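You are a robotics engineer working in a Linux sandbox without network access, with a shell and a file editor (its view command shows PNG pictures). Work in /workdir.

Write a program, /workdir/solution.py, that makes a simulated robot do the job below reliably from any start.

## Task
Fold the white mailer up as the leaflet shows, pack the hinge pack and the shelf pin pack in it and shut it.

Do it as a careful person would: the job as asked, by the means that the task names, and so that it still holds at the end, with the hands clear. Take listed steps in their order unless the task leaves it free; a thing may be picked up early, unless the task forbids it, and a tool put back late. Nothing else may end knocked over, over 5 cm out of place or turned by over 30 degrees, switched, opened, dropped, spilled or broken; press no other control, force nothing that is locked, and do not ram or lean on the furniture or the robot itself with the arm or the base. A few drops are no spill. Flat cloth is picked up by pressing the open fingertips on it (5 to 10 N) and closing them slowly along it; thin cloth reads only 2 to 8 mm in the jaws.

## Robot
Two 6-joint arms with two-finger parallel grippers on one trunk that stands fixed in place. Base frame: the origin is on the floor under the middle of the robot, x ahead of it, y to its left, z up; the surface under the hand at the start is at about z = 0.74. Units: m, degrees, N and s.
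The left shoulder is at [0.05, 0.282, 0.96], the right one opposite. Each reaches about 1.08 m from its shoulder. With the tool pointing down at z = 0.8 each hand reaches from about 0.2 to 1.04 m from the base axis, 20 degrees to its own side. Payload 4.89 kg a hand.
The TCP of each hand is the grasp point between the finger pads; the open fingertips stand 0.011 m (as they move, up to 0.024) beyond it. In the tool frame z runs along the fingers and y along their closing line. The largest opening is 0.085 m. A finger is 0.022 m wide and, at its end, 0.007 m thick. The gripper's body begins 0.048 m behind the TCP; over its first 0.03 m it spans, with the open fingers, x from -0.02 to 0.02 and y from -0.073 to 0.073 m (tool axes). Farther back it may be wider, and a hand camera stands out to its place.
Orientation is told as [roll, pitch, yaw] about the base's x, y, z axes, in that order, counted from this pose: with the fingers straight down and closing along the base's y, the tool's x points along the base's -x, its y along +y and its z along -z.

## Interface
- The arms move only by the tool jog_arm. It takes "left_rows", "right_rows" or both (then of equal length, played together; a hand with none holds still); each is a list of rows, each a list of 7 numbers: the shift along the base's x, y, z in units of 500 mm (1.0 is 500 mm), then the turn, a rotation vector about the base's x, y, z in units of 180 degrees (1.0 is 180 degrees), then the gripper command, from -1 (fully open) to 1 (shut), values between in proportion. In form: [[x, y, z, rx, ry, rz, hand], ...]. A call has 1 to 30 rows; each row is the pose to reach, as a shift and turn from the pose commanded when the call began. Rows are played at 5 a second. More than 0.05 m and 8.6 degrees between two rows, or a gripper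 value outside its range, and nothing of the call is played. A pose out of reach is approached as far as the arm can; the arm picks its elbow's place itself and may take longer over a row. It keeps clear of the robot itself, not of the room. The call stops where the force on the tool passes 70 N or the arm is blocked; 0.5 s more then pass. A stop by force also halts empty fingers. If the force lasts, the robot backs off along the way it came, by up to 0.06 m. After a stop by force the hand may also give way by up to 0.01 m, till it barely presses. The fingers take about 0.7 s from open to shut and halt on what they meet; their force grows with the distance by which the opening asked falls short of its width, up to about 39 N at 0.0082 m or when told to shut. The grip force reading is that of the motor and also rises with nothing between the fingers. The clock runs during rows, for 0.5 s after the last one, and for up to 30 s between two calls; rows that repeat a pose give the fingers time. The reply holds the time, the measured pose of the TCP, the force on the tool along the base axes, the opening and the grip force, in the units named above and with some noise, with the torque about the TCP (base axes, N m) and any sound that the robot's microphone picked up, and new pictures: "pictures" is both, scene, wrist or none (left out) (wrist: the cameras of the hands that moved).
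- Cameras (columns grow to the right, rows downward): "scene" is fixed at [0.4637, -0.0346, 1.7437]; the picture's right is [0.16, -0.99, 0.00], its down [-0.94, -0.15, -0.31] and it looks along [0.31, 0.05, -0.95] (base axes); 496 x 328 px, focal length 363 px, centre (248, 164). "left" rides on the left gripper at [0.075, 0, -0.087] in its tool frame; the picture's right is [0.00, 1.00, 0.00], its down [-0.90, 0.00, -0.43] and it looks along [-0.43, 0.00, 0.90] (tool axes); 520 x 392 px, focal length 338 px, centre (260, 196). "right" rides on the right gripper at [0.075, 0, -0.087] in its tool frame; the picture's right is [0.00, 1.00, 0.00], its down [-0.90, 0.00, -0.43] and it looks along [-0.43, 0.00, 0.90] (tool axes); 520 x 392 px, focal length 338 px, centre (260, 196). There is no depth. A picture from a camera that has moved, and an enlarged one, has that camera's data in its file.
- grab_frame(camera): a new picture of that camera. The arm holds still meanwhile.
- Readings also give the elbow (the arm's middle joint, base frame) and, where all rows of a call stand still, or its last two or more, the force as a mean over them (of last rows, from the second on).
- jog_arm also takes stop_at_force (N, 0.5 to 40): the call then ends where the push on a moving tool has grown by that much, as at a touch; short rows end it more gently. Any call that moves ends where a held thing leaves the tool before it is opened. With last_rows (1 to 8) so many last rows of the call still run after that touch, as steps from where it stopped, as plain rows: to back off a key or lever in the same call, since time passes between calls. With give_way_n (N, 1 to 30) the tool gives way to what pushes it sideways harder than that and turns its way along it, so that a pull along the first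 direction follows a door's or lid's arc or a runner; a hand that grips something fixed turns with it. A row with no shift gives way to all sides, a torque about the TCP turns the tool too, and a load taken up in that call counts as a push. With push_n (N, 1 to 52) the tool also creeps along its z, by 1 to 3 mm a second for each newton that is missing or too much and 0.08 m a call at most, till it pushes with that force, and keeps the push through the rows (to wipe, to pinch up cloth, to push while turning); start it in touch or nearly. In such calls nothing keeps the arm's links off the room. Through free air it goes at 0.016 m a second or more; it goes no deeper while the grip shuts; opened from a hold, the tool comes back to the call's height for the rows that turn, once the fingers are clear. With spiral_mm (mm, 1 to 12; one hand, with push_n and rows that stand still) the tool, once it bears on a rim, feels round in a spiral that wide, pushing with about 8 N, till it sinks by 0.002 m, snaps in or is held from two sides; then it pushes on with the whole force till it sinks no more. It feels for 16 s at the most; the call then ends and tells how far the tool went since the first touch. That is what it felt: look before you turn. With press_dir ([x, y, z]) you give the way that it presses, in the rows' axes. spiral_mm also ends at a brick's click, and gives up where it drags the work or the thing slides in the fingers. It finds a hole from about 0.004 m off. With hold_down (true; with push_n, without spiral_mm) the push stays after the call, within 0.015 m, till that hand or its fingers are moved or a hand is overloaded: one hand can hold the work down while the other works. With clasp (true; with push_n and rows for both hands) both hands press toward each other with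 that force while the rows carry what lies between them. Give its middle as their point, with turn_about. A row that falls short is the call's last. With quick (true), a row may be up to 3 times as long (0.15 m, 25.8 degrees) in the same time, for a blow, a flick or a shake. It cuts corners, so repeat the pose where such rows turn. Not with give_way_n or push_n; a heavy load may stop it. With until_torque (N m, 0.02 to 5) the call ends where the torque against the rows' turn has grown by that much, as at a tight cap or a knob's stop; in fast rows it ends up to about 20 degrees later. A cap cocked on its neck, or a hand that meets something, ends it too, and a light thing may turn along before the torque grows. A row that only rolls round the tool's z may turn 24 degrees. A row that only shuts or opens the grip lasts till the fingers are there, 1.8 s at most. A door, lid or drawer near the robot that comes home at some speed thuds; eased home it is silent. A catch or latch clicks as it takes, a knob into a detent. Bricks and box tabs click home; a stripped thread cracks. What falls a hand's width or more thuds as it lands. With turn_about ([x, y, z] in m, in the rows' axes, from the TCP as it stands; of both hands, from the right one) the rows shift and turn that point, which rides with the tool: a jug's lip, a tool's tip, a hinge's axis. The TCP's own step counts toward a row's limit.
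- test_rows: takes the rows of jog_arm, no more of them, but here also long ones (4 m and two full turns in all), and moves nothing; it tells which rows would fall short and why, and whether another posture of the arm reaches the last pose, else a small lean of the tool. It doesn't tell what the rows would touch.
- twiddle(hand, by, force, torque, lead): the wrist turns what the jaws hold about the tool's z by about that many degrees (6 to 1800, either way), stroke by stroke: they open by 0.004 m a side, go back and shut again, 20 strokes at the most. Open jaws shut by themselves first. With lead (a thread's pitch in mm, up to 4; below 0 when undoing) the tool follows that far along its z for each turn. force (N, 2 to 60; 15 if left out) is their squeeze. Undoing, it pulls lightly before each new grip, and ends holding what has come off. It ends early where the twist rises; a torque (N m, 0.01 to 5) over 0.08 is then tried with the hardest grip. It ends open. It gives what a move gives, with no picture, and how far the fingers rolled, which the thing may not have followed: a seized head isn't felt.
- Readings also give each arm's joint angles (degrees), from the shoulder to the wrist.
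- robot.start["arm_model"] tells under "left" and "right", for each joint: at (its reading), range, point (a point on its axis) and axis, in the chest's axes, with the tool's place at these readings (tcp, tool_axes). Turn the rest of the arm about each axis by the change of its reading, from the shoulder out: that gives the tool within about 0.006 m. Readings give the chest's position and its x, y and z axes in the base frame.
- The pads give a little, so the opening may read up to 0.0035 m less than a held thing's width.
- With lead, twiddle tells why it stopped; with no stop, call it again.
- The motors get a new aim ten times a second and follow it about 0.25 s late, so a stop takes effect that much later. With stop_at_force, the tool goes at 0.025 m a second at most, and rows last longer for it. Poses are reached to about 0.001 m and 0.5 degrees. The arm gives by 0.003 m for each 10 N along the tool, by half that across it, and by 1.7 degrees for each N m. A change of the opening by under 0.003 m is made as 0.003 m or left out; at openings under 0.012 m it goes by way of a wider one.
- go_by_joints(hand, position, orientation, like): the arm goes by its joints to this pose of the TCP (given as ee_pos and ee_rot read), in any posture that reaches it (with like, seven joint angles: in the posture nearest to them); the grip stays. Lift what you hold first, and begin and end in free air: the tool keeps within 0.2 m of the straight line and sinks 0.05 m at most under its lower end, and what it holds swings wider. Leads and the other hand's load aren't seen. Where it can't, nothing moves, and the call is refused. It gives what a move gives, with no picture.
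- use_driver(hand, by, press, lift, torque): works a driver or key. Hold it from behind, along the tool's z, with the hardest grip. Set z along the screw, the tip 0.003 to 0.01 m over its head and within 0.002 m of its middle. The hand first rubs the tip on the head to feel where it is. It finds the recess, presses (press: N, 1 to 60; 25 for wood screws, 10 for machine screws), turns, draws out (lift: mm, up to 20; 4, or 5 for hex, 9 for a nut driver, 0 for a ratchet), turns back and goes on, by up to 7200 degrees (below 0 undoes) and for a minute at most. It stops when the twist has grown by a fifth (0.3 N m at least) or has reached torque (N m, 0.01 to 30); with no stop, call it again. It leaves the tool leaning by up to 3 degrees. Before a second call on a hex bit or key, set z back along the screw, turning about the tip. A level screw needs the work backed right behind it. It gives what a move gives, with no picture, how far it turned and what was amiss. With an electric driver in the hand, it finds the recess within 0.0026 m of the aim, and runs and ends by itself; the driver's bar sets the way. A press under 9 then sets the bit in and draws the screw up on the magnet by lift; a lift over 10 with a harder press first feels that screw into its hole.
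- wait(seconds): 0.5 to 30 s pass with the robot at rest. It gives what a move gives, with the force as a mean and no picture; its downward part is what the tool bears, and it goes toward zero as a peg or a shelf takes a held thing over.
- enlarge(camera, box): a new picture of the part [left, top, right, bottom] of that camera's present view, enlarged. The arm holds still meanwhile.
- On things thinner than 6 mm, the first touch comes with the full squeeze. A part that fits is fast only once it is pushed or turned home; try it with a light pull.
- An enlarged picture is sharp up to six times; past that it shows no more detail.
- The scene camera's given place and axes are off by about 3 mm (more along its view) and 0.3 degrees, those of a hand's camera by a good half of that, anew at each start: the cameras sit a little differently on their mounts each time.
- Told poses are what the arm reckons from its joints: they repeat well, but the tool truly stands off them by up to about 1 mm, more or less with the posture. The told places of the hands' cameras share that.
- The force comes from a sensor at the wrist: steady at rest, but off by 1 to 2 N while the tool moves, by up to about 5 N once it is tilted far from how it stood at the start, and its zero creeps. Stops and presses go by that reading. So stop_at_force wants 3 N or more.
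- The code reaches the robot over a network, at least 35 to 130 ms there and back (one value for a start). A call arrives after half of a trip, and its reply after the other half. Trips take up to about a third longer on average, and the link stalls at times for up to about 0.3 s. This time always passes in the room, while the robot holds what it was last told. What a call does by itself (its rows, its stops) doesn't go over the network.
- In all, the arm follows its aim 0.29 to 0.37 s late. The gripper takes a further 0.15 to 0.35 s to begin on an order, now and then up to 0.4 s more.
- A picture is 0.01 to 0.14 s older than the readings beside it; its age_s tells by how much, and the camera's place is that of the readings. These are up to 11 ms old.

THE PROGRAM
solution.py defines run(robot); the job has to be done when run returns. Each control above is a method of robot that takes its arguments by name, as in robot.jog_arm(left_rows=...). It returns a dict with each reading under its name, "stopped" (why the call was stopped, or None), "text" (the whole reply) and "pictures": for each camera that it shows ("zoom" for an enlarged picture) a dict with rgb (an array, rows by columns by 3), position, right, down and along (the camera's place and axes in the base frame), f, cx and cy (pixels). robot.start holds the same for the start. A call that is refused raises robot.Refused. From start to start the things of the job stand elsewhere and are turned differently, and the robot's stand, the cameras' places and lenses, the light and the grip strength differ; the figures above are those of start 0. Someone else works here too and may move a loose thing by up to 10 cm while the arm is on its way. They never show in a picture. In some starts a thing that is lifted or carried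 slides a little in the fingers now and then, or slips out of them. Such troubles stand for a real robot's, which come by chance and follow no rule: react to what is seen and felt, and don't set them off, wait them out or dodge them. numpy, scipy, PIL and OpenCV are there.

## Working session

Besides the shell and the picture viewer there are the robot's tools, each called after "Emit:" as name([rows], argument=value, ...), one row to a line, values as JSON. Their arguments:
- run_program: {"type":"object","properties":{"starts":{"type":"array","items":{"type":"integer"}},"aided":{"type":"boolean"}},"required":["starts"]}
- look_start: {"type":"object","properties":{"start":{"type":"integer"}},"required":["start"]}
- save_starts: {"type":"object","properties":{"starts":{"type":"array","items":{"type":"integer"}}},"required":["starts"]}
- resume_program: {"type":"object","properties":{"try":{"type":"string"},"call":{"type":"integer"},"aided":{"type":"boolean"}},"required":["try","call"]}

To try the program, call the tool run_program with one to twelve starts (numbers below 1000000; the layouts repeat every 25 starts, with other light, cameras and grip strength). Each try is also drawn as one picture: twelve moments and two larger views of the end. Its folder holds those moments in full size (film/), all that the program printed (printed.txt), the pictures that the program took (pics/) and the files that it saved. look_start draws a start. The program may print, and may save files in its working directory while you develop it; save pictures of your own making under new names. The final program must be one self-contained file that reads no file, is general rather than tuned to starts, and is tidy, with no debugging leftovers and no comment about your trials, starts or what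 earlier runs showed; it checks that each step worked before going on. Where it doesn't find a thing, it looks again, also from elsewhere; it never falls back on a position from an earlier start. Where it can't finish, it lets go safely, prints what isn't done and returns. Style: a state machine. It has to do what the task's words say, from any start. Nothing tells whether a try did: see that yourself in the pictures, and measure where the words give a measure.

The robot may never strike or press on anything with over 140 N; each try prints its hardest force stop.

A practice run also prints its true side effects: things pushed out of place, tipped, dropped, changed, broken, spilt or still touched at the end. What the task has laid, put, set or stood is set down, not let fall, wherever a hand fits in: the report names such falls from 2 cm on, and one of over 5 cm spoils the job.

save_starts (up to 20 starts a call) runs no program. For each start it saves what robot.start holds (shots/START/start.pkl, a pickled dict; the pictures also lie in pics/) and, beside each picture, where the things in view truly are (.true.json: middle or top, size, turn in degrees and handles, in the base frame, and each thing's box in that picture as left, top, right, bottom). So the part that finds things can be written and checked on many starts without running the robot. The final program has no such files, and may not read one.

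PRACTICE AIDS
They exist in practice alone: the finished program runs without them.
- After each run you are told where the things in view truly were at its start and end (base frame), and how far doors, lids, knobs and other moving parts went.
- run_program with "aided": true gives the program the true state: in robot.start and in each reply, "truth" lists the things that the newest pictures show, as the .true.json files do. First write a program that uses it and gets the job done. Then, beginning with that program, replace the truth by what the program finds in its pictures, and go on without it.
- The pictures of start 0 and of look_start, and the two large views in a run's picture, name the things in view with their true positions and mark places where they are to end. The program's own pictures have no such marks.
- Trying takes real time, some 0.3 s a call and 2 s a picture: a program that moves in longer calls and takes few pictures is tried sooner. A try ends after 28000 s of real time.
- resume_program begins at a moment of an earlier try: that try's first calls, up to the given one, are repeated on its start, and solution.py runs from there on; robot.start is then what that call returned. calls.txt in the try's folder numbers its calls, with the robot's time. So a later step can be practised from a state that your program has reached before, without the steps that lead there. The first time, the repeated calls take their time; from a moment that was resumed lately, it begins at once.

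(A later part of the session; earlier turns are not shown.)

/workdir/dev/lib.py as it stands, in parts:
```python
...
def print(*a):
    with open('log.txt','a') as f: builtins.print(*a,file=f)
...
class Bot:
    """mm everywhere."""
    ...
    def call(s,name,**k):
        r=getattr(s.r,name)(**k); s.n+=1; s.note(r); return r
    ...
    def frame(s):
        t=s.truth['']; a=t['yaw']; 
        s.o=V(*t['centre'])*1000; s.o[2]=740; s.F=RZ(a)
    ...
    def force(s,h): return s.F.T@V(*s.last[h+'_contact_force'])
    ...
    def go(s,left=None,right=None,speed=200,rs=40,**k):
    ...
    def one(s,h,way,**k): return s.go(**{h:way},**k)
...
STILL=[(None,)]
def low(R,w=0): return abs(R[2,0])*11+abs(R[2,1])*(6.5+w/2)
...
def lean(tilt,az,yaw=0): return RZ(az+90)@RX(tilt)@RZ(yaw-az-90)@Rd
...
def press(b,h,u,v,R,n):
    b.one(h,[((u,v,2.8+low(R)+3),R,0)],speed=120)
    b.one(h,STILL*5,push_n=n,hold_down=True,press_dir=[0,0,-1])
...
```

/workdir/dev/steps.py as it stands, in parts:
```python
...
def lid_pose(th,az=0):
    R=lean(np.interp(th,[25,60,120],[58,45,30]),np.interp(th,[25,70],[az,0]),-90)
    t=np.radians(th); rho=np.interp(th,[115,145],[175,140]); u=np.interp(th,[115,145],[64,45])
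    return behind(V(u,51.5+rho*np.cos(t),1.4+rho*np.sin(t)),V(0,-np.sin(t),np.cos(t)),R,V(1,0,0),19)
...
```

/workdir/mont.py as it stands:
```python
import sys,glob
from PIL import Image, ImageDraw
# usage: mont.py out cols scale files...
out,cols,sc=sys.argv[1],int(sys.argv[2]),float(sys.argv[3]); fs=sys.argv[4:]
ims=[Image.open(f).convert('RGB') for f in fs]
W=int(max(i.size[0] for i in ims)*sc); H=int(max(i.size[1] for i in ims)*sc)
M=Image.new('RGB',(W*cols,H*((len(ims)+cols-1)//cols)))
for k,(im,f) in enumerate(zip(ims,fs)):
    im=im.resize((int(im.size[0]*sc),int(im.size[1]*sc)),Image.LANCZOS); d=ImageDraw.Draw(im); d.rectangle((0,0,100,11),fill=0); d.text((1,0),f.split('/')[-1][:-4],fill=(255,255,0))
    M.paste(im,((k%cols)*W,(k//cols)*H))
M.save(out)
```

```bash
cd /workdir && cat dev/steps.py && cat dev/e13.py && cat dev/model.py
```

```text
def support(R,n): return 11*abs(n@R[:,0])+6.5*abs(n@R[:,1])
def behind(c,n,R,out=None,over=0):
    a=-R[:,2]; extra=over*max(0,n@a)/max(a@out,0.3) if over else 0
    return (c-n*(support(R,n)+extra+1.4),R,0)
def lid_pose(th,az=0):
    R=lean(np.interp(th,[25,60,120],[58,45,30]),np.interp(th,[25,70],[az,0]),-90)
    t=np.radians(th); rho=np.interp(th,[115,145],[175,140]); u=np.interp(th,[115,145],[64,45])
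    return behind(V(u,51.5+rho*np.cos(t),1.4+rho*np.sin(t)),V(0,-np.sin(t),np.cos(t)),R,V(1,0,0),19)
def wall_pose(th):
    R=lean(np.interp(th,[30,60,110],[48,38,24]),np.interp(th,[30,60,110],[-135,-145,-180]))
    t=np.radians(th); d=V(0,-np.cos(t),np.sin(t))
    return behind(V(-26,-51.5,1.4)+d*np.interp(th,[60,120],[38,42]),V(0,np.sin(t),np.cos(t)),R,d,10)
def ear_pose(s,f,phi,tilt):
    """s side, f -1 front / +1 back; tilt: outward lean of its wall"""
    R=RY(45*s)@Rd; t=np.radians(phi); W=RX(-f*tilt)
    d=W@V(s*np.cos(t),-f*np.sin(t),0); m=W@V(s*np.sin(t),f*np.cos(t),0)
    return behind(V(s*94.9,f*51.5,1.4)+W@V(0,0,16)+d*34,-m,R)
def back_wall(b):
    b.frame()
    Rh=lean(65,-97,-7); Rs=lean(35,-125); p,Rp,_=lid_pose(14); z=low(Rp)+3
    b.go(left=[((-25,-92,60),Rs,0),((-25,-92,2.8+low(Rs)+3),)],right=[((110,228,100),Rp,0),((110,228,z),)])
    b.one('left',[((-25,-92,2.8+low(Rs)-8),)]+STILL,speed=20); b.say('seesaw')
    b.one('right',[((64,228,z),)])
    b.one('left',[((-25,-92,2.8+low(Rs)+6),None,None,60),((-15,-70,40),),((0,-24,40),Rh)]); b.say('rest')
    press(b,'left',0,-24,Rh,22)
    b.one('right',[lid_pose(t) for t in (20,30,45,60,75,90,105,120,130,140,146)],speed=150)
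    b.call('wait',seconds=6); b.say('held')
    b.one('right',[lid_pose(t) for t in (130,115,100,85,72)]+[(lid_pose(72)[0]+V(70,0,20),)],speed=200); b.say('released')
    off(b,'left')
def front_wall(b):
    b.frame()
    Rp=RY(28)@Rd; p,Rw,_=wall_pose(0); p=p-V(0,0,4)
    b.go(left=[((-30,-70,45),Rw),((-30,-125,35),),((p[0],-125,p[2]),),(p,)],right=[((170,120,200),),((170,10,190),Rp),((40,15,60),)]); b.say('ready')
    press(b,'right',30,20,Rp,22); b.say('hold')
    b.one('left',[wall_pose(t) for t in (0,15,30,45,60,75,90,105,120,130,136,142)],speed=70)
    b.call('wait',seconds=6); b.say('held')
    b.one('left',[wall_pose(t) for t in (130,115,100,85,70)]+[(wall_pose(70)[0]+V(0,-5,35),)],speed=100); b.say('released')
    off(b,'right',(10,0,20))
def pinch(b,s,shift=0):
    """the hand of side s takes the front wall"""
    b.frame(); h=hand_of(s); o=hand_of(-s)
    Rg=lean(20,90-90*s,90*s)
    b.go(**{h:[((60*s,-58,110),Rg,30),((45*s,-58,70),)],o:[((-110*s,min(b.cur(o)[0][1],0),110),)]})
    b.one(h,[((30*s,-56,26),),(None,None,0),(None,),(None,),((30*s,-51.5,26),)],speed=100)
    b.one(h,[((30*s,-51.5+shift,26),),((30*s,-51.5+shift,24.5),),(None,)],speed=100); b.say('pinched'); b.frame()
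def unpinch(b,s):
    h=hand_of(s); p=b.cur(h)[0]
    b.one(h,[(p+V(0,0,1.5),),(None,None,30),(None,),(p+V(20*s,0,55),),(p+V(80*s,0,85),None,0)])
def ears(b,s):
    h=hand_of(s)
    for f in (1,-1):
        tl=90-b.truth['back wall']['now'] if f>0 else 0
        p,R,_=ear_pose(s,f,-12,tl); c=b.cur(h)[0]
        b.one(h,([((185*s,0,90),R,0)] if f>0 else [])+[((185*s,10*f,30),R),((185*s,p[1],p[2]),),(p,)])
        b.one(h,[ear_pose(s,f,t,tl) for t in range(0,166,15)],speed=100)
        b.call('wait',seconds=2); b.say('held',h)
        b.one(h,[ear_pose(s,f,t,tl) for t in (145,125,105,85)]+[(ear_pose(s,f,85,tl)[0]+V(40*s,0,5),)],speed=120)
    b.one(h,[((185*s,-20,80),)]); b.say('ears done')
def side(b,s):
    h=hand_of(s); o=hand_of(-s); M=V(s,1,1); v=-5
    def R(t): return RY(t*s)@Rd
    def up(al):
        t=np.radians(al); d=V(np.cos(t),0,np.sin(t)); n=V(-np.sin(t),0,np.cos(t))
        return behind(M*(V(98.3,v,1.4)+92*d),M*n,R(np.interp(al,[20,100],[48,25])),M*d,19)
    def over(ph):
        t=np.radians(ph); d=V(-np.sin(t),0,np.cos(t)); n=V(-np.cos(t),0,-np.sin(t))
        return behind(M*(V(98.3-4*ph/90,v,54.4)+39*d),M*n,R(np.interp(ph,[10,70],[25,0])))
    p0,R0_,_=b.cur(o); piv=M*V(-100,0,0); Q=RY(-11*s)
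    b.go(**{o:[(piv+Q@(p0+V(0,0,2)-piv),Q@R0_)],h:[(M*V(240,v,80),R(48),0),(M*V(240,v,14),)]}); b.say('rolled')
    b.one(h,[(M*V(188,v,14),)])
    b.go(**{o:[(p0,R0_)],h:[up(25)]},speed=60); b.say('down')
    for al in ((40,55,70),(85,100)):
        b.one(h,[up(a) for a in al],speed=100); b.say(f'up {al}',h)
    for ph in ((20,35,50),(65,80)):
        b.one(h,[over(a) for a in ph],speed=60); b.say(f'over {ph}',h)
    def jaws(L,T,z): return (M*V((L+T)/2,v,z),R(0),T-L)
    p=b.cur(h)[0]; L=s*p[0]; z=p[2]
    b.one(h,[jaws(L,L+52,z)]+STILL,speed=14,pictures='both'); b.say('open',h)
    b.one(h,[jaws(L,L+52,40)],speed=40); b.say('down',h)
    b.one(h,[jaws(60,103,28)],speed=20); b.say('down',h)
    b.one(h,[jaws(72,101.5,16)],speed=20); b.say('down',h)
    r=b.one(h,[jaws(86,101,12)]+STILL,speed=10); b.say('down',h); print(r.get('sound'))
    r=b.one(h,[(M*V(94.9,v,12),None,0)]+STILL*4,speed=10,pictures='both'); b.say('pinch'); print(r['text'][-300:])
    r=b.one(h,[(None,None,26)]+STILL*3); b.say('opened')
    b.one(h,[(M*V(94.9,v,80),),(M*V(150,-20,110),None,0)]); b.say('away')
def run(robot):
    b=Bot(robot)
    back_wall(b); front_wall(b)
    pinch(b,-1,32); ears(b,1); unpinch(b,-1)
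    pinch(b,1); ears(b,-1); side(b,-1)
CARD = 2.8
def mirror(half): return half+[(-u,v) for u,v in half[::-1]]
def make_panels():
    P={'base':(None,None,None,mirror([(98.3,-51.5),(98.3,51.5)])),
       'fw':('base',(0,-51.5),(0,-1),mirror([(5.5,-95.2),(9.5,-99.1),(11,-104.6),(96,-104.6),(96,-51.5)])+[(0,-93.6)]),
       'bw':('base',(0,51.5),(0,1),mirror([(96,51.5),(96,105.0)])),
       'lid':('bw',(0,104.3),(0,1),mirror([(88.1,104.3),(88.1,205.1)])),
       'tf':('lid',(0,204.1),(0,1),mirror([(82.8,204.1),(82.8,230),(81.1,238.4),(76.4,245.6),(69.2,250.3),(60.8,252)]))}
    ear=[(94.9,55),(138.7,55),(142.7,59),(142.7,86.8),(117.7,101.3),(94.9,103)]
    for n,s in (('l',-1),('r',1)):
        f=lambda pts:[(s*u,v) for u,v in pts]
        P[n+'fe']=('fw',(s*94.9,0),(s,0),f([(u,-v) for u,v in ear]))
        P[n+'be']=('bw',(s*94.9,0),(s,0),f(ear))
        P[n+'ow']=('base',(s*98.3,0),(s,0),f([(98.3,-53.2),(152.6,-53.2),(152.6,53.2),(98.3,53.2)]))
        P[n+'wt']=(n+'ow',(s*151.3,0),(s,0),f([(151.3,-49.2),(158.1,-48.9),(158.1,48.9),(151.3,49.2)]))
        P[n+'iw']=(n+'wt',(s*158.1,0),(s,0),f([(158.1,-48.9),(209.7,-45.9),(209.7,-10),(212.7,-8),(212.7,8),(209.7,10),(209.7,45.9),(158.1,48.9)]))
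        P[n+'lw']=('lid',(s*87.1,0),(s,0),f([(87.1,107.7),(96,109),(103,112.5),(110,118),(117,127),(124,137),(131.3,150),(131.3,182.7),(87.1,197.7)]))
    return P
PANELS=make_panels()
def placed(ang):
    """name -> (R, t): flat coordinates to box frame."""
    T={'base':(np.eye(3),np.zeros(3))}
    for n,(par,p,d,_) in PANELS.items():
        if par:
            Q=rot((d[1],-d[0],0),ang.get(n,0)); c=V(*p,CARD/2); R,t=T[par]
            T[n]=(R@Q,R@(c-Q@c)+t)
    return T
```

```bash
cd /workdir && cat dev/chk.py && cat dev/e10.py && ls runs/025_start5 runs/025_start5/film runs/025_start5/pics && cat runs/025_start5/calls.txt | tail -60
```

```text
import builtins,cv2
exec(open('/workdir/dev/lib.py').read()); exec(open('/workdir/dev/model.py').read())
print=builtins.print
def prism(poly,hx,step=4):
    """poly in (y,s); s = distance back from the tip. surface points in tool axes, origin at tip"""
    pts=[]; poly=np.array(poly,float)
    for a,b in zip(poly,np.roll(poly,-1,0)):
        for t in np.linspace(0,1,int(np.linalg.norm(b-a)/step)+2):
            q=a+(b-a)*t
            for x in np.linspace(-hx,hx,int(2*hx/step/1.5)+2): pts.append((x,q[0],-q[1]))
    return np.array(pts)
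def hand(w):
    h=w/2; o=24-tipd(w); parts={}
    fy=h+7.7; phi=np.arcsin((fy-13.2)/57.5)+0.096
    cy,cs=30.6+31.8*np.cos(0.67-phi),107.7-31.8*np.sin(0.67-phi)-o
    for n,s in (('+',1),('-',-1)):
        m=lambda p:[(s*y,z) for y,z in p]
        parts['pad'+n]=prism(m([(h,0),(h+6.5,0),(h+7,5),(h+11,12),(h+14,37),(h,37.5)]),11,2.5)
        parts['link'+n]=np.vstack([prism(m([(h+2,38),(h+14,37),(h+31,47),(cy+6,cs-3),(cy+5,cs+5),(38,112-o),(20,100-o)]),13.5),
                                   prism(m([(h+2,41),(h+13,41),(19,102-o),(7,102-o)]),19.5)])
    parts['palm']=prism([(-20,72-o),(20,72-o),(42,102-o),(-42,102-o)],20)
    a=np.linspace(0,2*np.pi,30)
    parts['body']=np.array([(r*np.cos(t)*k,r*np.sin(t),-(s-o)) for s,r,k in [(102,42,.75),(110,42,.85),(120,42,.9),(135,40,.95),(150,38,1),(165,38,1),(180,40,1),(200,42,1),(220,45,1),(240,45,1),(260,58,1),(290,58,1),(320,58,1)] for t in a])
    c=prism([(-21,-3),(21,-3),(21,25),(-21,25)],18)@RY(-25.5).T+V(75,0,-111+o)
    parts['cam']=np.vstack([c,prism([(-12,128-o),(12,128-o),(12,140-o),(-12,140-o)],18)+V(52,0,0)])
    return parts
def world(e): 
    p,R,w=e[:3]; return {k:q@R.T+V(*p) for k,q in hand(w).items()}
def polyd(q,poly):
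    poly=np.array(poly,float); a=poly; b=np.roll(poly,-1,0); d=b-a
    t=np.clip(((q[:,None,:2]-a)*d).sum(2)/(d*d).sum(1),0,1)
    e=np.linalg.norm(q[:,None,:2]-a-t[...,None]*d,axis=2).min(1)
    ins=(((a[:,1]>q[:,1:2])!=(b[:,1]>q[:,1:2]))&(q[:,:1]<a[:,0]+(q[:,1:2]-a[:,1])*d[:,0]/np.where(d[:,1]==0,1e-9,d[:,1]))).sum(1)%2==1
    return np.hypot(np.where(ins,0,e),np.maximum(abs(q[:,2]-1.4)-1.4,0))
def clear(e,ang,skip=(),lim=15,other=None,table=True):
    W=world(e); T=placed(ang); out={}
    for k,q in W.items():
        if table and not k.startswith('pad'): out[k,'table']=q[:,2].min()
        for n,(R,t) in T.items():
            if k.startswith('pad') and n in skip: continue
            l=(q-t)@R; near=abs(l[:,2])<lim+3
            if near.any(): out[k,n]=polyd(l[near],PANELS[n][3]).min()
    if other is not None:
        from scipy.spatial import cKDTree
        out['hand','other']=cKDTree(np.vstack(list(world(other).values()))).query(np.vstack(list(W.values())))[0].min()
    return {k:v for k,v in out.items() if v<lim or k[1]=='other'}
def show(c):
    best={}
    for (k,n),v in c.items():
        if v<best.get(n,(1e9,))[0]: best[n]=(v,k)
    return ' '.join(f'{n}:{k}={v:.0f}' for n,(v,k) in sorted(best.items(),key=lambda x:x[1][0]))
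def draw(hands,ang,name='pics/a.png',s=1.3):
    ims=[]
    for ax in ((V(1,0,0),V(0,0,1)),(V(0,1,0),V(0,0,1)),(V(1,0,0),V(0,1,0))):
        im=np.full((520,620,3),255,np.uint8); f=lambda q:np.c_[310+s*q@ax[0],(480 if ax[1][2] else 300)-s*q@ax[1]].astype(np.int32)
        for e,col in zip(hands,((200,0,0),(0,0,200),(0,150,0))):
            for q in world(e).values():
                for p in f(q): cv2.circle(im,tuple(map(int,p)),0,col)
        for n,(R,t) in placed(ang).items(): cv2.polylines(im,[f(np.array([(u,v,1.4) for u,v in PANELS[n][3]])@R.T+t)],True,(0,0,0))
        ims.append(im)
    cv2.imwrite(name,np.hstack(ims))
Rd=tool((0,0,-1),(-1,0,0))
def ik(h,tip,R,w=0):
    """base frame; returns dict with elbow angle, wrist points"""
    s=1 if h=='left' else -1; o=V(60,420*s,960)
    P5=tip-R[:,2]*(242+tipd(w)); d=P5-o; r=np.hypot(*d[:2])
    az=np.arctan2(d[1],d[0])+s*np.arcsin(min(1,133.3/r))
    f=V(np.cos(az),np.sin(az),0); n=V(-f[1],f[0],0)
    c=np.cross(R[:,2],n); sing=np.degrees(np.arcsin(min(1,np.linalg.norm(c)))); a5=unit(c)
    P4=P5-99.7*a5; e=P4-o; D=np.hypot(e@f,e[2])
    el=np.degrees(np.arccos(np.clip((D*D-425**2-392**2)/(2*425*392),-1,1)))
    j7=np.degrees(np.arctan2(np.cross(-a5,R[:,0])@-R[:,2],-a5@R[:,0]))
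    return dict(D=D,el=el,sing=sing,j7=j7,P4=P4,P5=P5,P3=P4+s*n*127)
def reach(h,e,edge,yc=0,back=68):
    F=RZ(-90); k=ik(h,V(edge+back,yc,740)+F@V(*e[0]),F@e[1],e[2] if len(e)>2 else 0)
    return f"D{k['D']:.0f} sing{k['sing']:.0f} j7={k['j7']:.0f} P4={k['P4']-V(edge,yc,740)}"
def drag(b,edge,yc):
    b.F=np.eye(3); b.o=V(0,0,740)
    R={'left':RX(-22)@RY(-12)@R0,'right':RX(22)@RY(-12)@R0}
    for k in range(10):
        t=b.truth['']; a=t['yaw']; C=V(*t['centre'][:2],0)*1000+RZ(a)@V(0,45,0)
        d=V(edge+68+45,yc,0)-C; da=wrap(-90-a)
        print('drag',b.n,b.last['clock'],d,da)
        if abs(da)<=2 and abs(d[0])<4 and abs(d[1])<25: break
        g=min(1/0.45,120/max(abs(da),1)); turn=g*da; d=d/0.55; d*=min(1,90/np.linalg.norm(d))
        def P(h,f): return C+d*(f-0.22)+RZ(turn*(f-0.5))@V(0,90 if h=='left' else -90,0)
        b.go(**{h:[(P(h,0)+V(0,0,25),R[h],0),(P(h,0)+V(0,0,3+low(R[h])+2),)] for h in HANDS})
        b.go(**{h:STILL*4 for h in HANDS},push_n=6,press_dir=[0,0,-1])
        z={h:V(0,0,b.cur(h)[0][2]) for h in HANDS}; m=int(abs(turn)/12)+2
        b.go(**{h:[(P(h,i/m)+z[h],) for i in range(1,m+1)]+STILL for h in HANDS},speed=100,push_n=6,press_dir=[0,0,-1])
        b.go(**{h:[(b.cur(h)[0]+V(0,0,20),)] for h in HANDS})
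def lid_pose(th):
    tilt=np.interp(th,[14,30,60,90,120,142],[58,55,50,45,35,30]); R=lean(tilt,np.interp(th,[14,60],[-12,0]),180)
    t=np.radians(th); n=V(0,-np.sin(t),np.cos(t)); a=-R[:,2]
    off=11*abs(n@R[:,0])+6.5*abs(n@R[:,1])+max(0,n@a)*21/a[0]+1.4
    return (V(110,51.5+115*np.cos(t),1.4+115*np.sin(t))-off*n,R,0)
def run(robot):
    b=Bot(robot); edge=550
    drag(b,edge,0)
    b.frame(); ve=edge-b.o[0]; print('edge at v',ve)
    Rh=lean(62,-97); p,Rp,_=lid_pose(14); z=low(Rp)+3
    b.go(left=[((-25,-92,60),Rh,0),((-25,-92,2.8+low(Rh)+3),)],right=[((165,165,100),Rp,0),((165,165,z),)]); b.say('ready')
    b.one('left',[((-25,-92,2.8+low(Rh)-7),)]+STILL*2,speed=20,pictures='scene'); b.say('seesaw')
    b.one('right',[((110,168,z),)]); b.say('under')
    b.one('left',[((-25,-92,2.8+low(Rh)+6),),((-15,-70,40),),((0,-20,40),)],speed=60); b.say('rest')
    press(b,'left',0,-20,Rh,22); b.say('hold')
    for ths in ((20,30),(45,60),(75,90),(105,120),(132,138),(141,),(144,)):
        b.one('right',[lid_pose(t) for t in ths],speed=100); b.say(f'arc {ths}')
    b.call('wait',seconds=7); b.say('held')
    b.one('right',[lid_pose(t) for t in (130,115,100,85,70)]+[(lid_pose(70)[0]+V(60,0,30),)],speed=150); b.say('released')
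runs/025_start5:
calls.txt
film
film.png
log.txt
pics
printed.txt
solution.py

runs/025_start5/film:
00_30s.png
01_43s.png
02_54s.png
03_70s.png
04_83s.png
05_97s.png
06_104s.png
07_117s.png
08_133s.png
09_150s.png
10_157s.png
11_171s.png

runs/025_start5/pics:
092_left.json
092_left.png
092_scene.json
092_scene.png
097_left.json
097_left.png
097_scene.json
097_scene.png
18 28.8 s jog_arm
19 30.1 s jog_arm
20 31.0 s jog_arm
21 34.9 s jog_arm
22 36.5 s jog_arm
23 37.6 s jog_arm
24 39.9 s jog_arm
25 41.1 s jog_arm
26 42.8 s jog_arm
27 47.3 s jog_arm
28 53.9 s wait
29 57.0 s jog_arm
30 58.4 s jog_arm
31 62.7 s jog_arm
32 64.0 s jog_arm
33 65.8 s jog_arm
34 69.9 s jog_arm
35 76.5 s wait
36 78.6 s jog_arm
37 79.9 s jog_arm
38 83.5 s jog_arm
39 86.8 s jog_arm
40 88.3 s jog_arm
41 90.8 s jog_arm
42 94.1 s jog_arm
43 96.6 s wait
44 98.5 s jog_arm
45 100.5 s jog_arm
46 103.6 s jog_arm
47 106.1 s wait
48 108.1 s jog_arm
49 109.2 s jog_arm
50 113.0 s jog_arm
51 116.6 s jog_arm
52 119.9 s jog_arm
53 121.2 s jog_arm
54 125.6 s jog_arm
55 128.7 s jog_arm
56 131.3 s wait
57 133.2 s jog_arm
58 135.1 s jog_arm
59 138.3 s jog_arm
60 140.8 s wait
61 142.7 s jog_arm
62 143.8 s jog_arm
63 145.4 s jog_arm
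64 146.5 s jog_arm
65 147.8 s jog_arm
66 149.7 s jog_arm
67 151.2 s jog_arm
68 152.9 s jog_arm
69 154.5 s jog_arm
70 157.4 s jog_arm
71 158.8 s jog_arm
72 161.0 s jog_arm
73 162.5 s jog_arm
74 164.2 s jog_arm
75 166.0 s jog_arm
76 168.7 s jog_arm
77 171.0 s jog_arm
```

```bash
cd /workdir && cat runs/025_start5/log.txt | cut -c1-260 && cat runs/025_start5/printed.txt | head -30
```

```text
[2] seesaw l:-25.0,-92.4,2.4 F -0.6,0.0,0.7 r:109.9,227.6,12.5 F 0.1,2.4,-0.5 | fw=-2 rbe=1 @-0,-1,11 y-90 tilt 8
[4] rest l:-0.4,-24.0,40.1 F -2.1,0.4,-1.4 r:63.9,227.3,12.6 F 0.4,2.2,-0.9 | fw=-1 rbe=1 @-0,-2,10 y-90 tilt 7
[8] held l:-0.6,-24.2,12.3 F -2.5,0.9,22.6 r:45.2,-59.7,89.0 F -0.6,2.1,3.5 | bw=137 fw=1 lbe=-6 lid=12 rbe=-6 tf=-2 @-0,-1,1 y-90
[9] released l:-0.6,-24.2,12.4 F -3.7,1.3,21.3 r:134.4,120.6,183.4 F -0.1,1.5,-0.7 | bw=79 fw=1 lbe=-1 lid=1 rbe=-1 tf=-1 @-0,-1,1 y-90
[11] ready l:-25.9,-89.8,-25.7 F -1.7,-1.5,-1.0 r:39.9,14.5,60.6 F -0.6,1.6,-0.4 | bw=78 fw=1 lid=1 rbe=-1 tf=-1 @0,8,1 y-91
[13] hold l:-25.7,-90.2,-25.4 F -1.8,-1.7,-1.1 r:29.5,19.2,3.2 F -0.0,-4.6,20.8 | bw=78 fw=1 lid=1 rbe=-1 @0,8,1 y-91
[15] held l:-24.9,-26.2,36.5 F -0.9,-4.3,1.5 r:29.6,20.8,3.4 F -1.5,-1.8,21.8 | bw=77 fw=129 lbe=-1 lid=1 rbe=-1 @0,10,1 y-92
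[16] released l:-25.5,-83.1,68.5 F -1.9,-1.9,-0.6 r:29.6,20.7,3.4 F -1.6,-1.2,21.8 | bw=77 fw=75 lbe=-1 lid=1 rbe=-1 @0,10,1 y-92
[20] pinched l:-29.9,-20.0,26.4 F -0.3,-2.9,6.9 w3.0 r:110.3,0.1,110.1 F -0.4,1.2,-1.5 | bw=74 fw=90 lbe=-1 lid=1 rbe=-1 @-1,32,1 y-92
[23] held r:65.4,36.9,21.9 F 0.7,1.1,-1.1 | bw=73 fw=90 lid=1 rbe=161 rlw=1 @-0,1,1 y-92
[27] held r:65.9,-29.9,17.6 F -0.4,2.9,-0.9 | bw=72 fw=90 lbe=-1 rbe=91 rfe=165 rlw=1 @1,0,1 y-92
[29] ears done l:-28.6,-51.3,26.3 F -3.6,-1.3,5.8 w3.0 r:185.4,-20.3,79.8 F -0.2,1.7,-0.9 | bw=72 fw=90 lbe=-1 rbe=91 rfe=92 rlw=1 @1,0,1 y-92
[33] pinched l:-109.4,-57.3,110.7 F -0.6,-1.6,0.9 r:30.1,-51.4,25.9 F 0.2,0.7,2.8 w3.0 | bw=71 fw=90 rbe=91 rfe=92 @1,0,2 y-93
[36] held l:-64.9,36.7,23.4 F -2.2,-2.5,1.0 | bw=71 fw=90 lbe=161 llw=0 rbe=91 rfe=92 @1,0,1 y-94
[40] held l:-65.9,-29.5,17.9 F -2.3,-1.2,1.4 | bw=71 fw=90 lbe=90 lfe=163 llw=0 rbe=91 rfe=92 @0,0,1 y-93
[42] ears done l:-184.3,-20.8,80.1 F -1.4,-1.9,0.7 r:29.7,-51.4,25.6 F -0.2,1.4,1.7 w3.0 | bw=71 fw=90 lbe=90 lfe=91 llw=0 rbe=91 rfe=92 @1,0,2 y-93
[43] rolled l:-240.0,-5.2,14.2 F -1.7,-1.9,0.5 r:35.9,-51.7,39.7 F -0.8,1.4,0.0 w3.0 | bw=71 fw=90 lfe=91 rbe=90 rfe=92 row=10 rwt=1 @3,0,21 y-93 tilt 11
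[45] down l:-187.5,-5.3,27.7 F -2.0,-1.5,-0.4 r:29.2,-51.4,25.8 F 0.4,1.4,3.6 w3.0 | bw=71 fw=90 lbe=90 lfe=91 liw=8 llw=0 low=20 lwt=9 rbe=90 rfe=92 row=1 rwt=1 @0,0,2 y-93
[46] up (40, 55, 70) l:-137.3,-5.5,85.1 F -2.2,-1.7,0.0 | bw=71 fw=90 lbe=90 lfe=91 liw=6 llw=0 low=66 lwt=6 rbe=90 rfe=92 row=1 rwt=1 @0,0,2 y-93
[47] up (85, 100) l:-89.7,-5.4,93.3 F -3.3,-1.7,0.2 | bw=71 fw=90 lbe=91 lfe=91 liw=9 llw=0 low=90 lwt=10 rbe=90 rfe=92 row=1 @1,0,2 y-93
[48] over (20, 35, 50) l:-69.3,-5.1,83.8 F -2.5,-1.1,1.8 | bw=71 fw=90 lbe=93 lfe=91 liw=13 llw=0 low=91 lwt=37 rbe=90 rfe=92 row=1 @1,0,2 y-93
[49] over (65, 80) l:-57.1,-5.4,64.5 F -1.0,0.2,2.6 | bw=71 fw=90 lbe=99 lfe=91 liw=18 llw=0 low=90 lwt=62 rbe=90 rfe=92 row=1 @1,0,1 y-93
[50] open l:-82.6,-5.1,64.6 F -0.6,-1.3,1.3 w52.9 | bw=71 fw=90 lbe=95 lfe=91 liw=14 llw=0 low=87 lwt=70 rbe=90 row=1 rwt=1 @1,0,1 y-93
[51] down l:-82.3,-5.0,41.6 F -0.4,-0.2,3.9 w52.9 | bw=72 fw=90 lbe=99 lfe=91 liw=55 llw=0 low=90 lwt=60 rbe=90 row=1 rwt=1 @0,0,2 y-93
[52] down l:-81.3,-5.2,28.9 F 0.1,-0.1,3.0 w42.5 | bw=71 fw=90 lbe=92 lfe=91 liw=78 llw=0 low=89 lwt=55 rbe=90 row=1 rwt=1 @0,0,1 y-93
[53] down l:-85.3,-4.9,21.4 F 2.6,-3.2,11.1 w30.0 | bw=71 fw=90 lbe=89 lfe=91 liw=100 llw=0 low=89 lwt=49 rbe=90 row=1 rwt=1 @0,0,1 y-93
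[54] down l:-90.7,-4.6,17.1 F 9.2,-1.1,9.9 w21.1 | bw=72 fw=89 lbe=89 lfe=91 liw=116 llw=0 low=90 lwt=46 rbe=90 row=1 rwt=1 @-1,-0,1 y-93
None
[55] pinch l:-91.8,-4.9,16.2 F 9.4,0.6,7.4 w18.9 r:27.6,-51.2,25.5 F -6.1,2.7,0.2 w3.3 | bw=72 fw=89 lfe=91 liw=117 llw=0 low=90 lwt=48 rbe=90 rlw=1 row=1 rwt=1 @-1,-0,1 y-93
r_force: 25.4
right_joint angles: [16.4, 36.2, 0.0, 104.1, 147.7, 70.8, -69.4]
right_elbow: [0.299, -0.342, 1.3031]
left joints allow a turn about the tool's z of: [190.0, -160.0]
chest position: [-0.0002, -0.0001, 0.9599]
chest axes: [[1.0, 0.0, 0.0002], [0.0, 1.0, 0.0001], [-0.0002, -0.0001, 1.0]]
[56] opened l:-90.8,-4.7,18.4 F 8.7,-2.2,12.4 w28.1 r:27.6,-51.2,25.4 F -7.6,2.4,1.0 w3.3 | bw=73 fw=89 lfe=91 liw=110 llw=0 low=89 lwt=46 rbe=90 rlw=1 row=1 rwt=1 @-1,-0,1 y-93
[57] away l:-149.3,-20.0,110.2 F -0.1,-0.2,-0.1 r:29.2,-51.6,25.6 F -0.4,-0.0,2.5 w3.0 | bw=73 fw=90 lfe=91 liw=65 llw=0 low=51 lwt=36 rbe=90 rlw=1 row=1 rwt=1 @1,0,2 y-93
```

View /workdir/runs/025_start5/film.png

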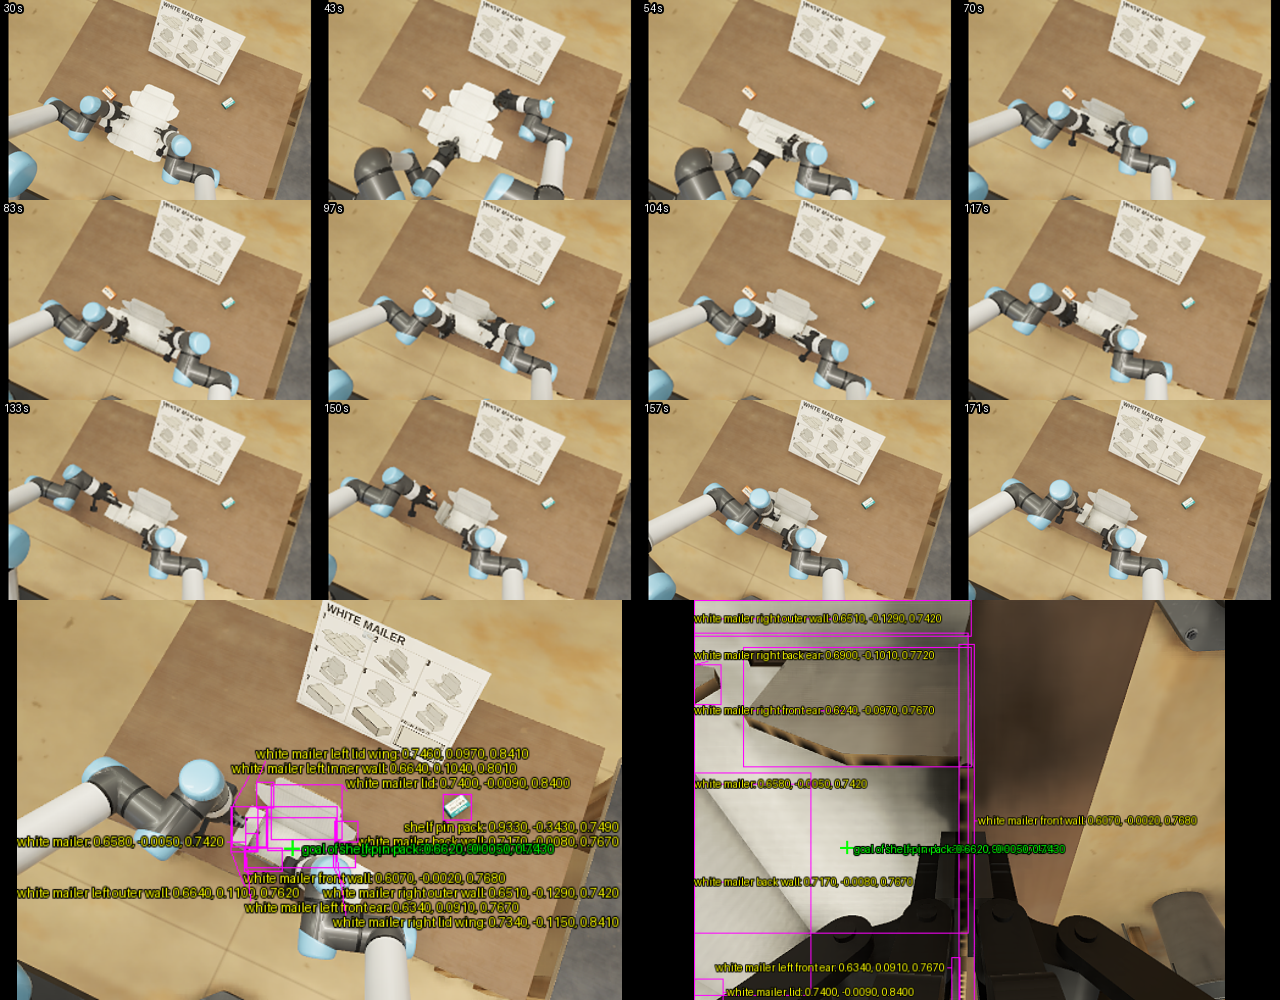

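View /workdir/pics/leaf.png

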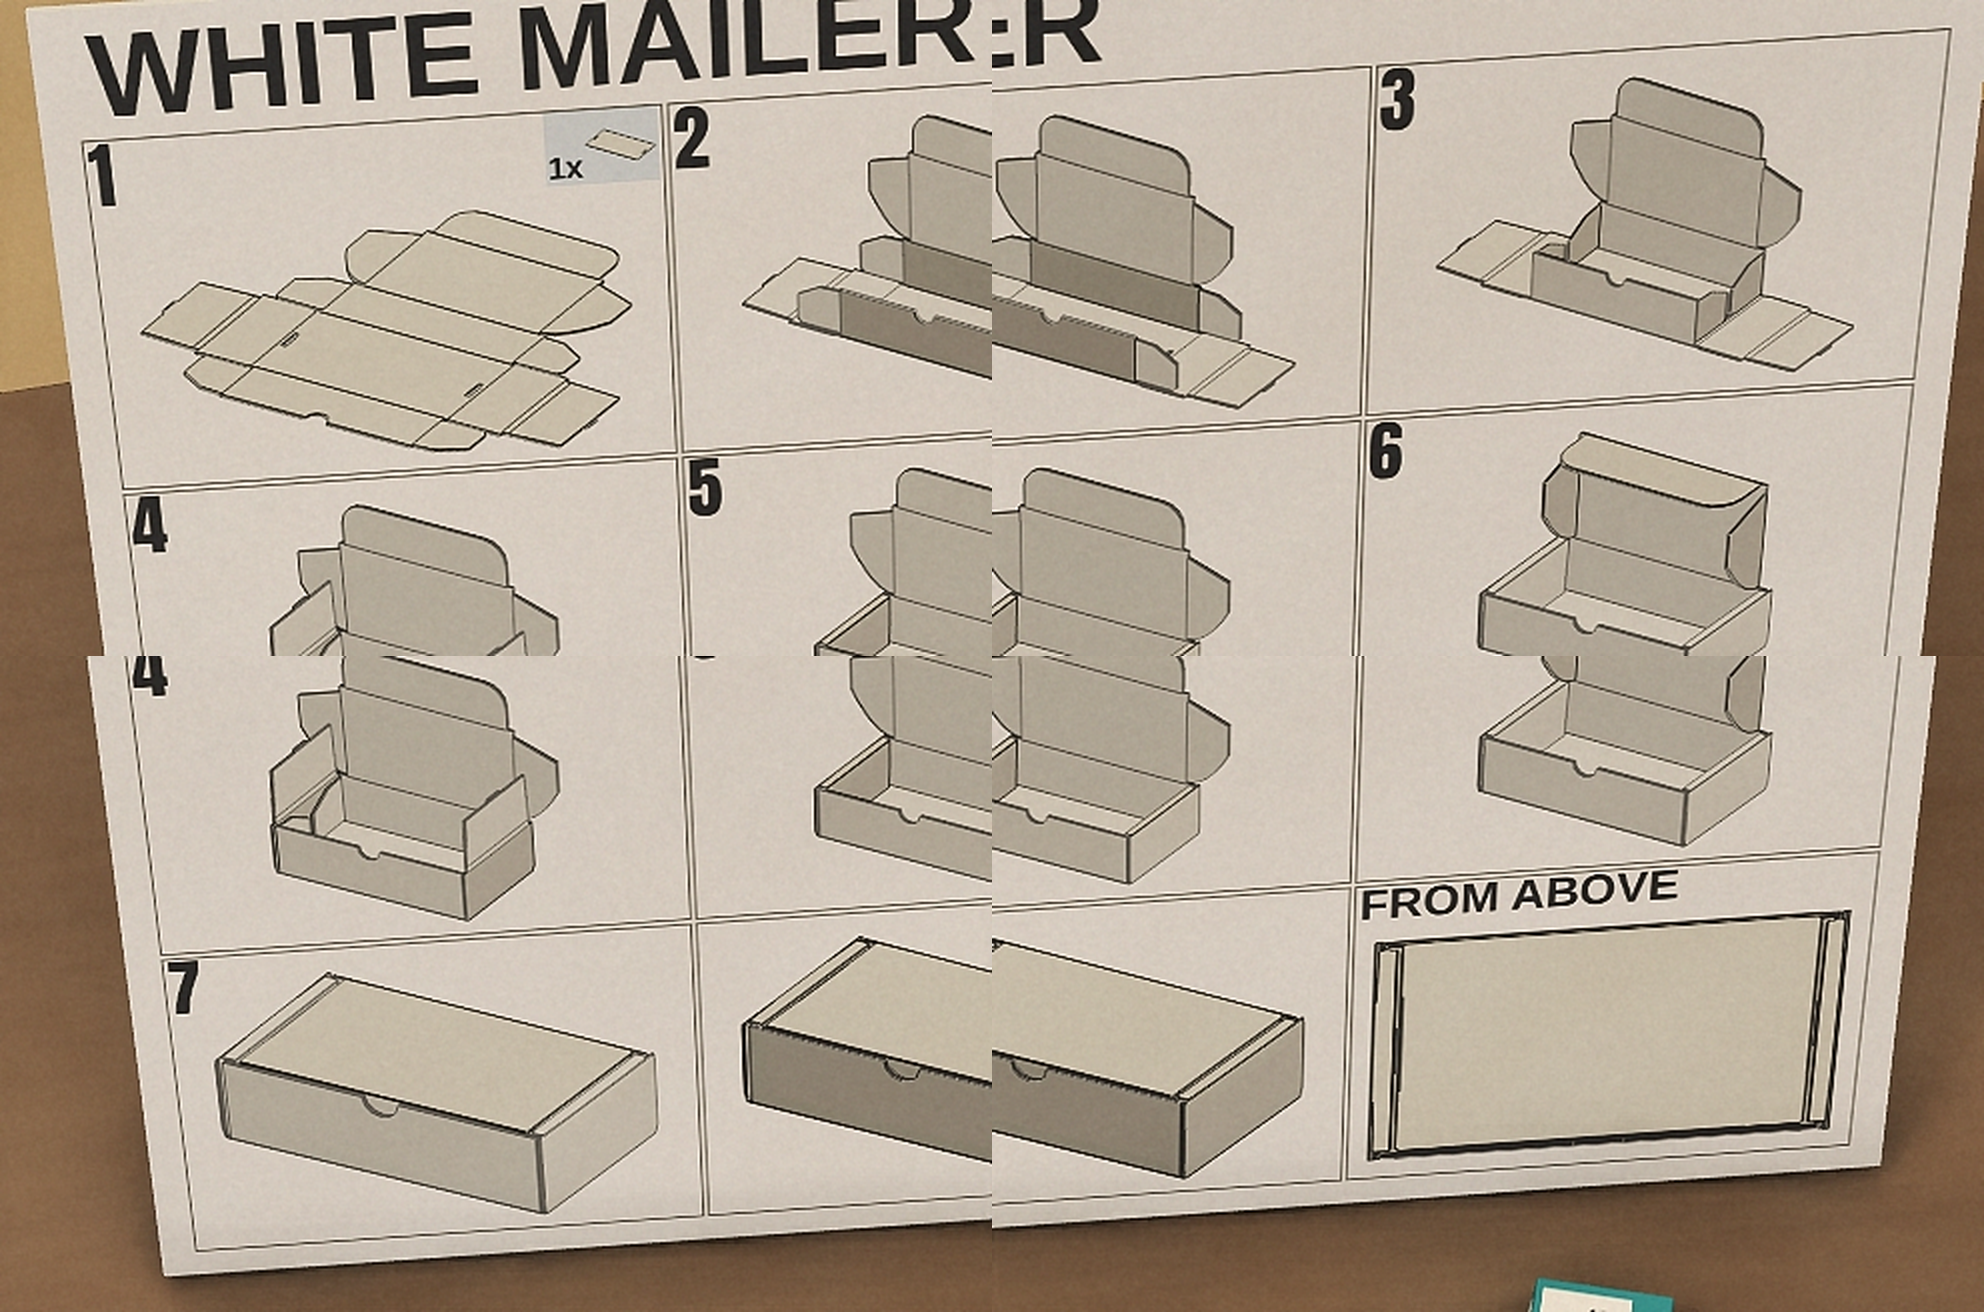

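```bash
cd /workdir && python3 mont.py pics/a.png 2 1.6 runs/025_start5/pics/092_left.png runs/025_start5/pics/097_left.png && cat mk.sh lg.sh
```

```text
#!/bin/bash
cd /workdir; cat dev/lib.py dev/steps.py dev/$1.py > solution.py; python3 -m py_compile solution.py
#!/bin/bash
cd /workdir; d=$(ls -d runs/* | sort -V | tail -1); echo $d; f=$(find $d -name log.txt); cat $f
```

View /workdir/pics/a.png

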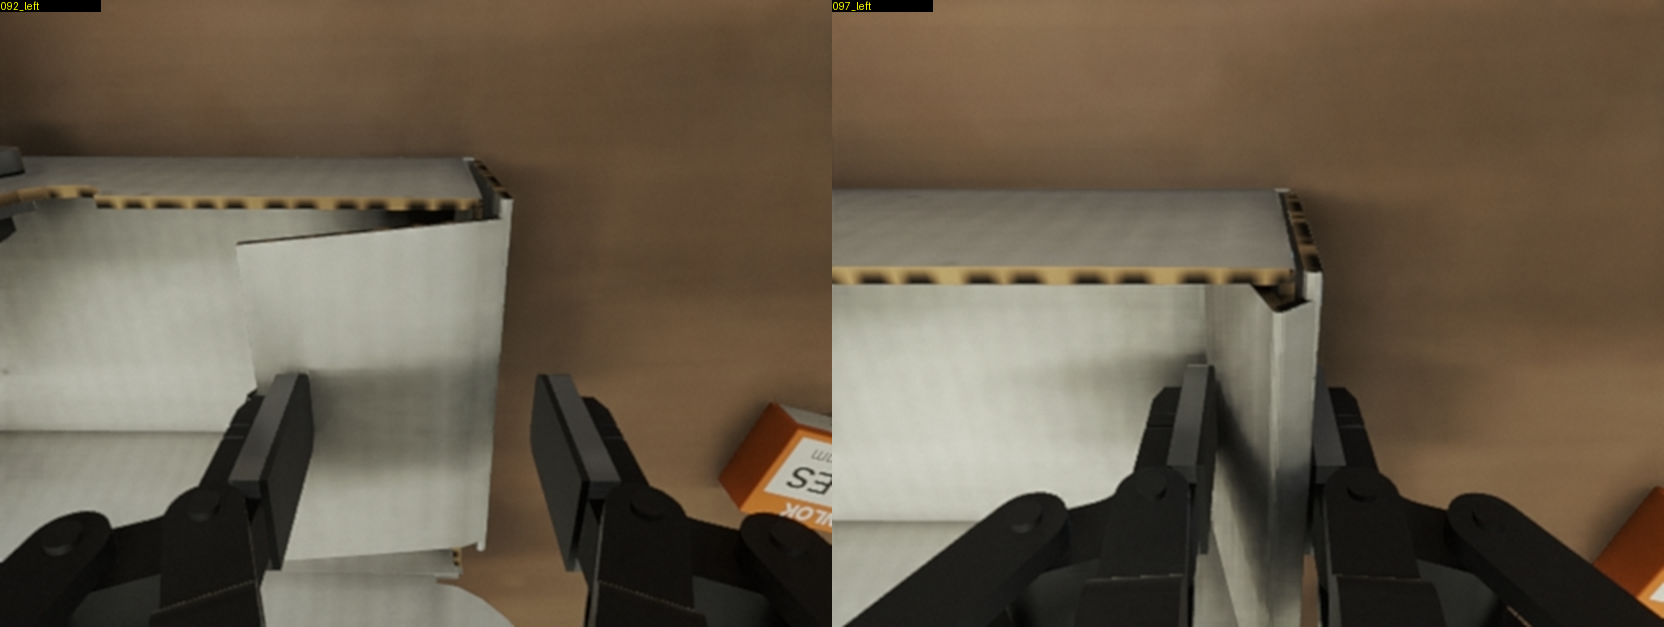

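```bash
cd /workdir && cat > dev/e14.py <<'E'
def run(robot):
    b=Bot(robot)
    b.frame()
    Rh=lean(65,-97,-7); Rs=lean(35,-125); p,Rp,_=lid_pose(14); z=low(Rp)+3
    b.go(left=[((-25,-92,60),Rs,0),((-25,-92,2.8+low(Rs)+3),)],right=[((110,228,100),Rp,0),((110,228,z),)])
    b.one('left',[((-25,-92,2.8+low(Rs)-8),)]+STILL,speed=20)
    b.one('right',[((64,228,z),)])
    b.one('left',[((-25,-92,2.8+low(Rs)+6),None,None,60),((-15,-70,40),),((0,-24,40),Rh)])
    press(b,'left',0,-24,Rh,22)
    b.one('right',[lid_pose(t) for t in (20,30,45,60,75,90,105,120,130,140,146)],speed=150)
    def T(tag): print(tag,b.last['clock'],b.truth['back wall']['now'],b.truth['lid']['now'],b.force('right'))
    for hold in (30,60):
        T('at')
        for k in range(hold//15): b.call('wait',seconds=15); T('held')
        b.one('right',[lid_pose(t) for t in (130,115,100,85,72)],speed=100); T('released')
        for d in (2,4,8,16): b.call('wait',seconds=d); T('free')
        if hold==30: b.one('right',[lid_pose(t) for t in (90,105,120,130,140,146)],speed=150)
E
./mk.sh e14
```

```text
(no output)
```

Emit:
resume_program(try="runs/021_start5", call=20, aided=true)

```text
start 5: the program ran to its end; ended at 215 s after 24 calls; force stops 0; side effects: mailer is still touched; picture: runs/026_start5/film.png
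truly, at the start (base frame, m): white mailer middle [0.695, -0.064, 0.741], turned -121.0 degrees; hinge pack middle [0.735, 0.212, 0.749], turned -102.0 degrees; white mailer inside top [0.699, -0.066, 0.743], turned -121.0 degrees; shelf pin pack middle [0.933, -0.343, 0.749], turned 149.0 degrees; white mailer right lid wing middle [0.774, -0.235, 0.741], turned to 0.0 degrees (shut 90.0, open 0.0); white mailer right back ear middle [0.701, -0.204, 0.741], turned to 0.0 degrees (shut 90.0, open 0.0); white mailer right inner wall middle [0.601, -0.221, 0.741], turned to 0.0 degrees (shut 90.0, open 0.0); white mailer right wall top middle [0.615, -0.197, 0.741], turned to 0.0 degrees (shut 90.0, open 0.0); white mailer left front ear middle [0.69, 0.076, 0.741], turned to -0.0 degrees (shut 90.0, open 0.0); white mailer right outer wall middle [0.631, -0.171, 0.741], turned to -0.0 degrees (shut 90.0, open 0.0); white mailer front wall middle [0.629, -0.024, 0.741], turned to 0.0 degrees (shut 90.0, open 0.0); white mailer lid middle [0.828, -0.144, 0.741], turned to -0.0 degrees (shut 90.0, open 0.0); white mailer right front ear middle [0.569, -0.125, 0.741], turned to -0.0 degrees (shut 90.0, open 0.0); white mailer left outer wall middle [0.76, 0.043, 0.741], turned to -0.0 degrees (shut 90.0, open 0.0); white mailer back wall middle [0.762, -0.104, 0.741], turned to -0.0 degrees (shut 90.0, open 0.0); white mailer tuck flap middle [0.89, -0.181, 0.741], turned to -0.0 degrees (shut 90.0, open 0.0)
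truly, at the end (base frame, m): white mailer middle [0.613, 0.0, 0.741], turned -90.0 degrees; hinge pack middle [0.736, 0.234, 0.749], turned -110.0 degrees; white mailer inside top [0.617, 0.0, 0.743], turned -90.0 degrees; shelf pin pack middle [0.933, -0.343, 0.749], turned 149.0 degrees; white mailer front wall middle [0.536, 0.0, 0.742], turned to 1.1 degrees (shut 90.0, open 0.0); white mailer tuck flap middle [0.692, 0.0, 0.915], turned to -0.7 degrees (shut 90.0, open 0.0); white mailer right lid wing middle [0.681, -0.106, 0.844], turned to 0.3 degrees (shut 90.0, open 0.0); white mailer back wall middle [0.669, 0.0, 0.768], turned to 80.4 degrees (shut 90.0, open 0.0); white mailer left front ear middle [0.537, 0.118, 0.742], turned to 0.3 degrees (shut 90.0, open 0.0); white mailer lid middle [0.681, 0.0, 0.843], turned to 1.3 degrees (shut 90.0, open 0.0); white mailer right front ear middle [0.537, -0.117, 0.742], turned to 0.3 degrees (shut 90.0, open 0.0); white mailer left outer wall middle [0.613, 0.125, 0.742], turned to 0.1 degrees (shut 90.0, open 0.0); white mailer right outer wall middle [0.613, -0.125, 0.742], turned to 0.1 degrees (shut 90.0, open 0.0); white mailer left back ear middle [0.67, 0.117, 0.766], turned to -1.2 degrees (shut 90.0, open 0.0); white mailer right back ear middle [0.67, -0.117, 0.766], turned to -1.2 degrees (shut 90.0, open 0.0); white mailer left wall top middle [0.614, 0.155, 0.742], turned to -0.0 degrees (shut 90.0, open 0.0)
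truly, parts that move: white mailer right lid wing turns from 90 (shut) to 0 (open) degrees: 0 at the start, 0 to 0.4 on the way, 0.3 at the end; white mailer right back ear turns from 90 (shut) to 0 (open) degrees: 0 at the start, -5.8 to 0.8 on the way, -1.2 at the end; white mailer right inner wall turns from 90 (shut) to 0 (open) degrees: 0 at the start, 0 to 0 on the way, -0 at the end; white mailer right wall top turns from 90 (shut) to 0 (open) degrees: 0 at the start, 0 to 0 on the way, -0 at the end; white mailer left front ear turns from 90 (shut) to 0 (open) degrees: -0 at the start, -0 to 0.3 on the way, 0.3 at the end; white mailer right outer wall turns from 90 (shut) to 0 (open) degrees: -0 at the start, -0 to 0.2 on the way, 0.1 at the end; white mailer front wall turns from 90 (shut) to 0 (open) degrees: 0 at the start, -2.1 to 1.4 on the way, 1.1 at the end; white mailer lid turns from 90 (shut) to 0 (open) degrees: -0 at the start, -0 to 13 on the way, 1.3 at the end
```

```bash
cd /workdir && ./lg.sh
```

```text
runs/026_start5
at 47.3 136.3 13.0 [1.2 1.5 4.5]
held 62.9 137.4 11.6 [-0.4  2.4  3.2]
held 78.4 137.4 11.5 [-0.4  2.4  3.2]
released 82.3 80.4 1.4 [-0.3  1.1 -1.2]
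free 84.8 80.4 1.4 [-0.4  1.  -1. ]
free 89.4 80.4 1.4 [-0.3  1.2 -0.9]
free 97.9 80.4 1.4 [-0.3  1.1 -1.2]
free 114.4 80.4 1.4 [-0.2  1.2 -1. ]
at 117.4 136.9 12.0 [1.1 2.  2.7]
held 132.9 137.4 11.4 [0.4 2.2 2.4]
held 148.4 137.4 11.4 [0.1 2.4 2.3]
held 164.0 137.4 11.4 [-0.1  2.6  2.3]
held 179.5 137.4 11.4 [-0.5  2.4  2.4]
released 183.2 80.4 1.4 [-1.   1.3 -1.1]
free 185.8 80.4 1.4 [-0.4  1.8 -1. ]
free 190.3 80.4 1.4 [-0.5  1.7 -0.9]
free 198.9 80.4 1.4 [-0.5  1.8 -0.9]
free 215.4 80.4 1.3 [-0.7  2.  -0.7]
```

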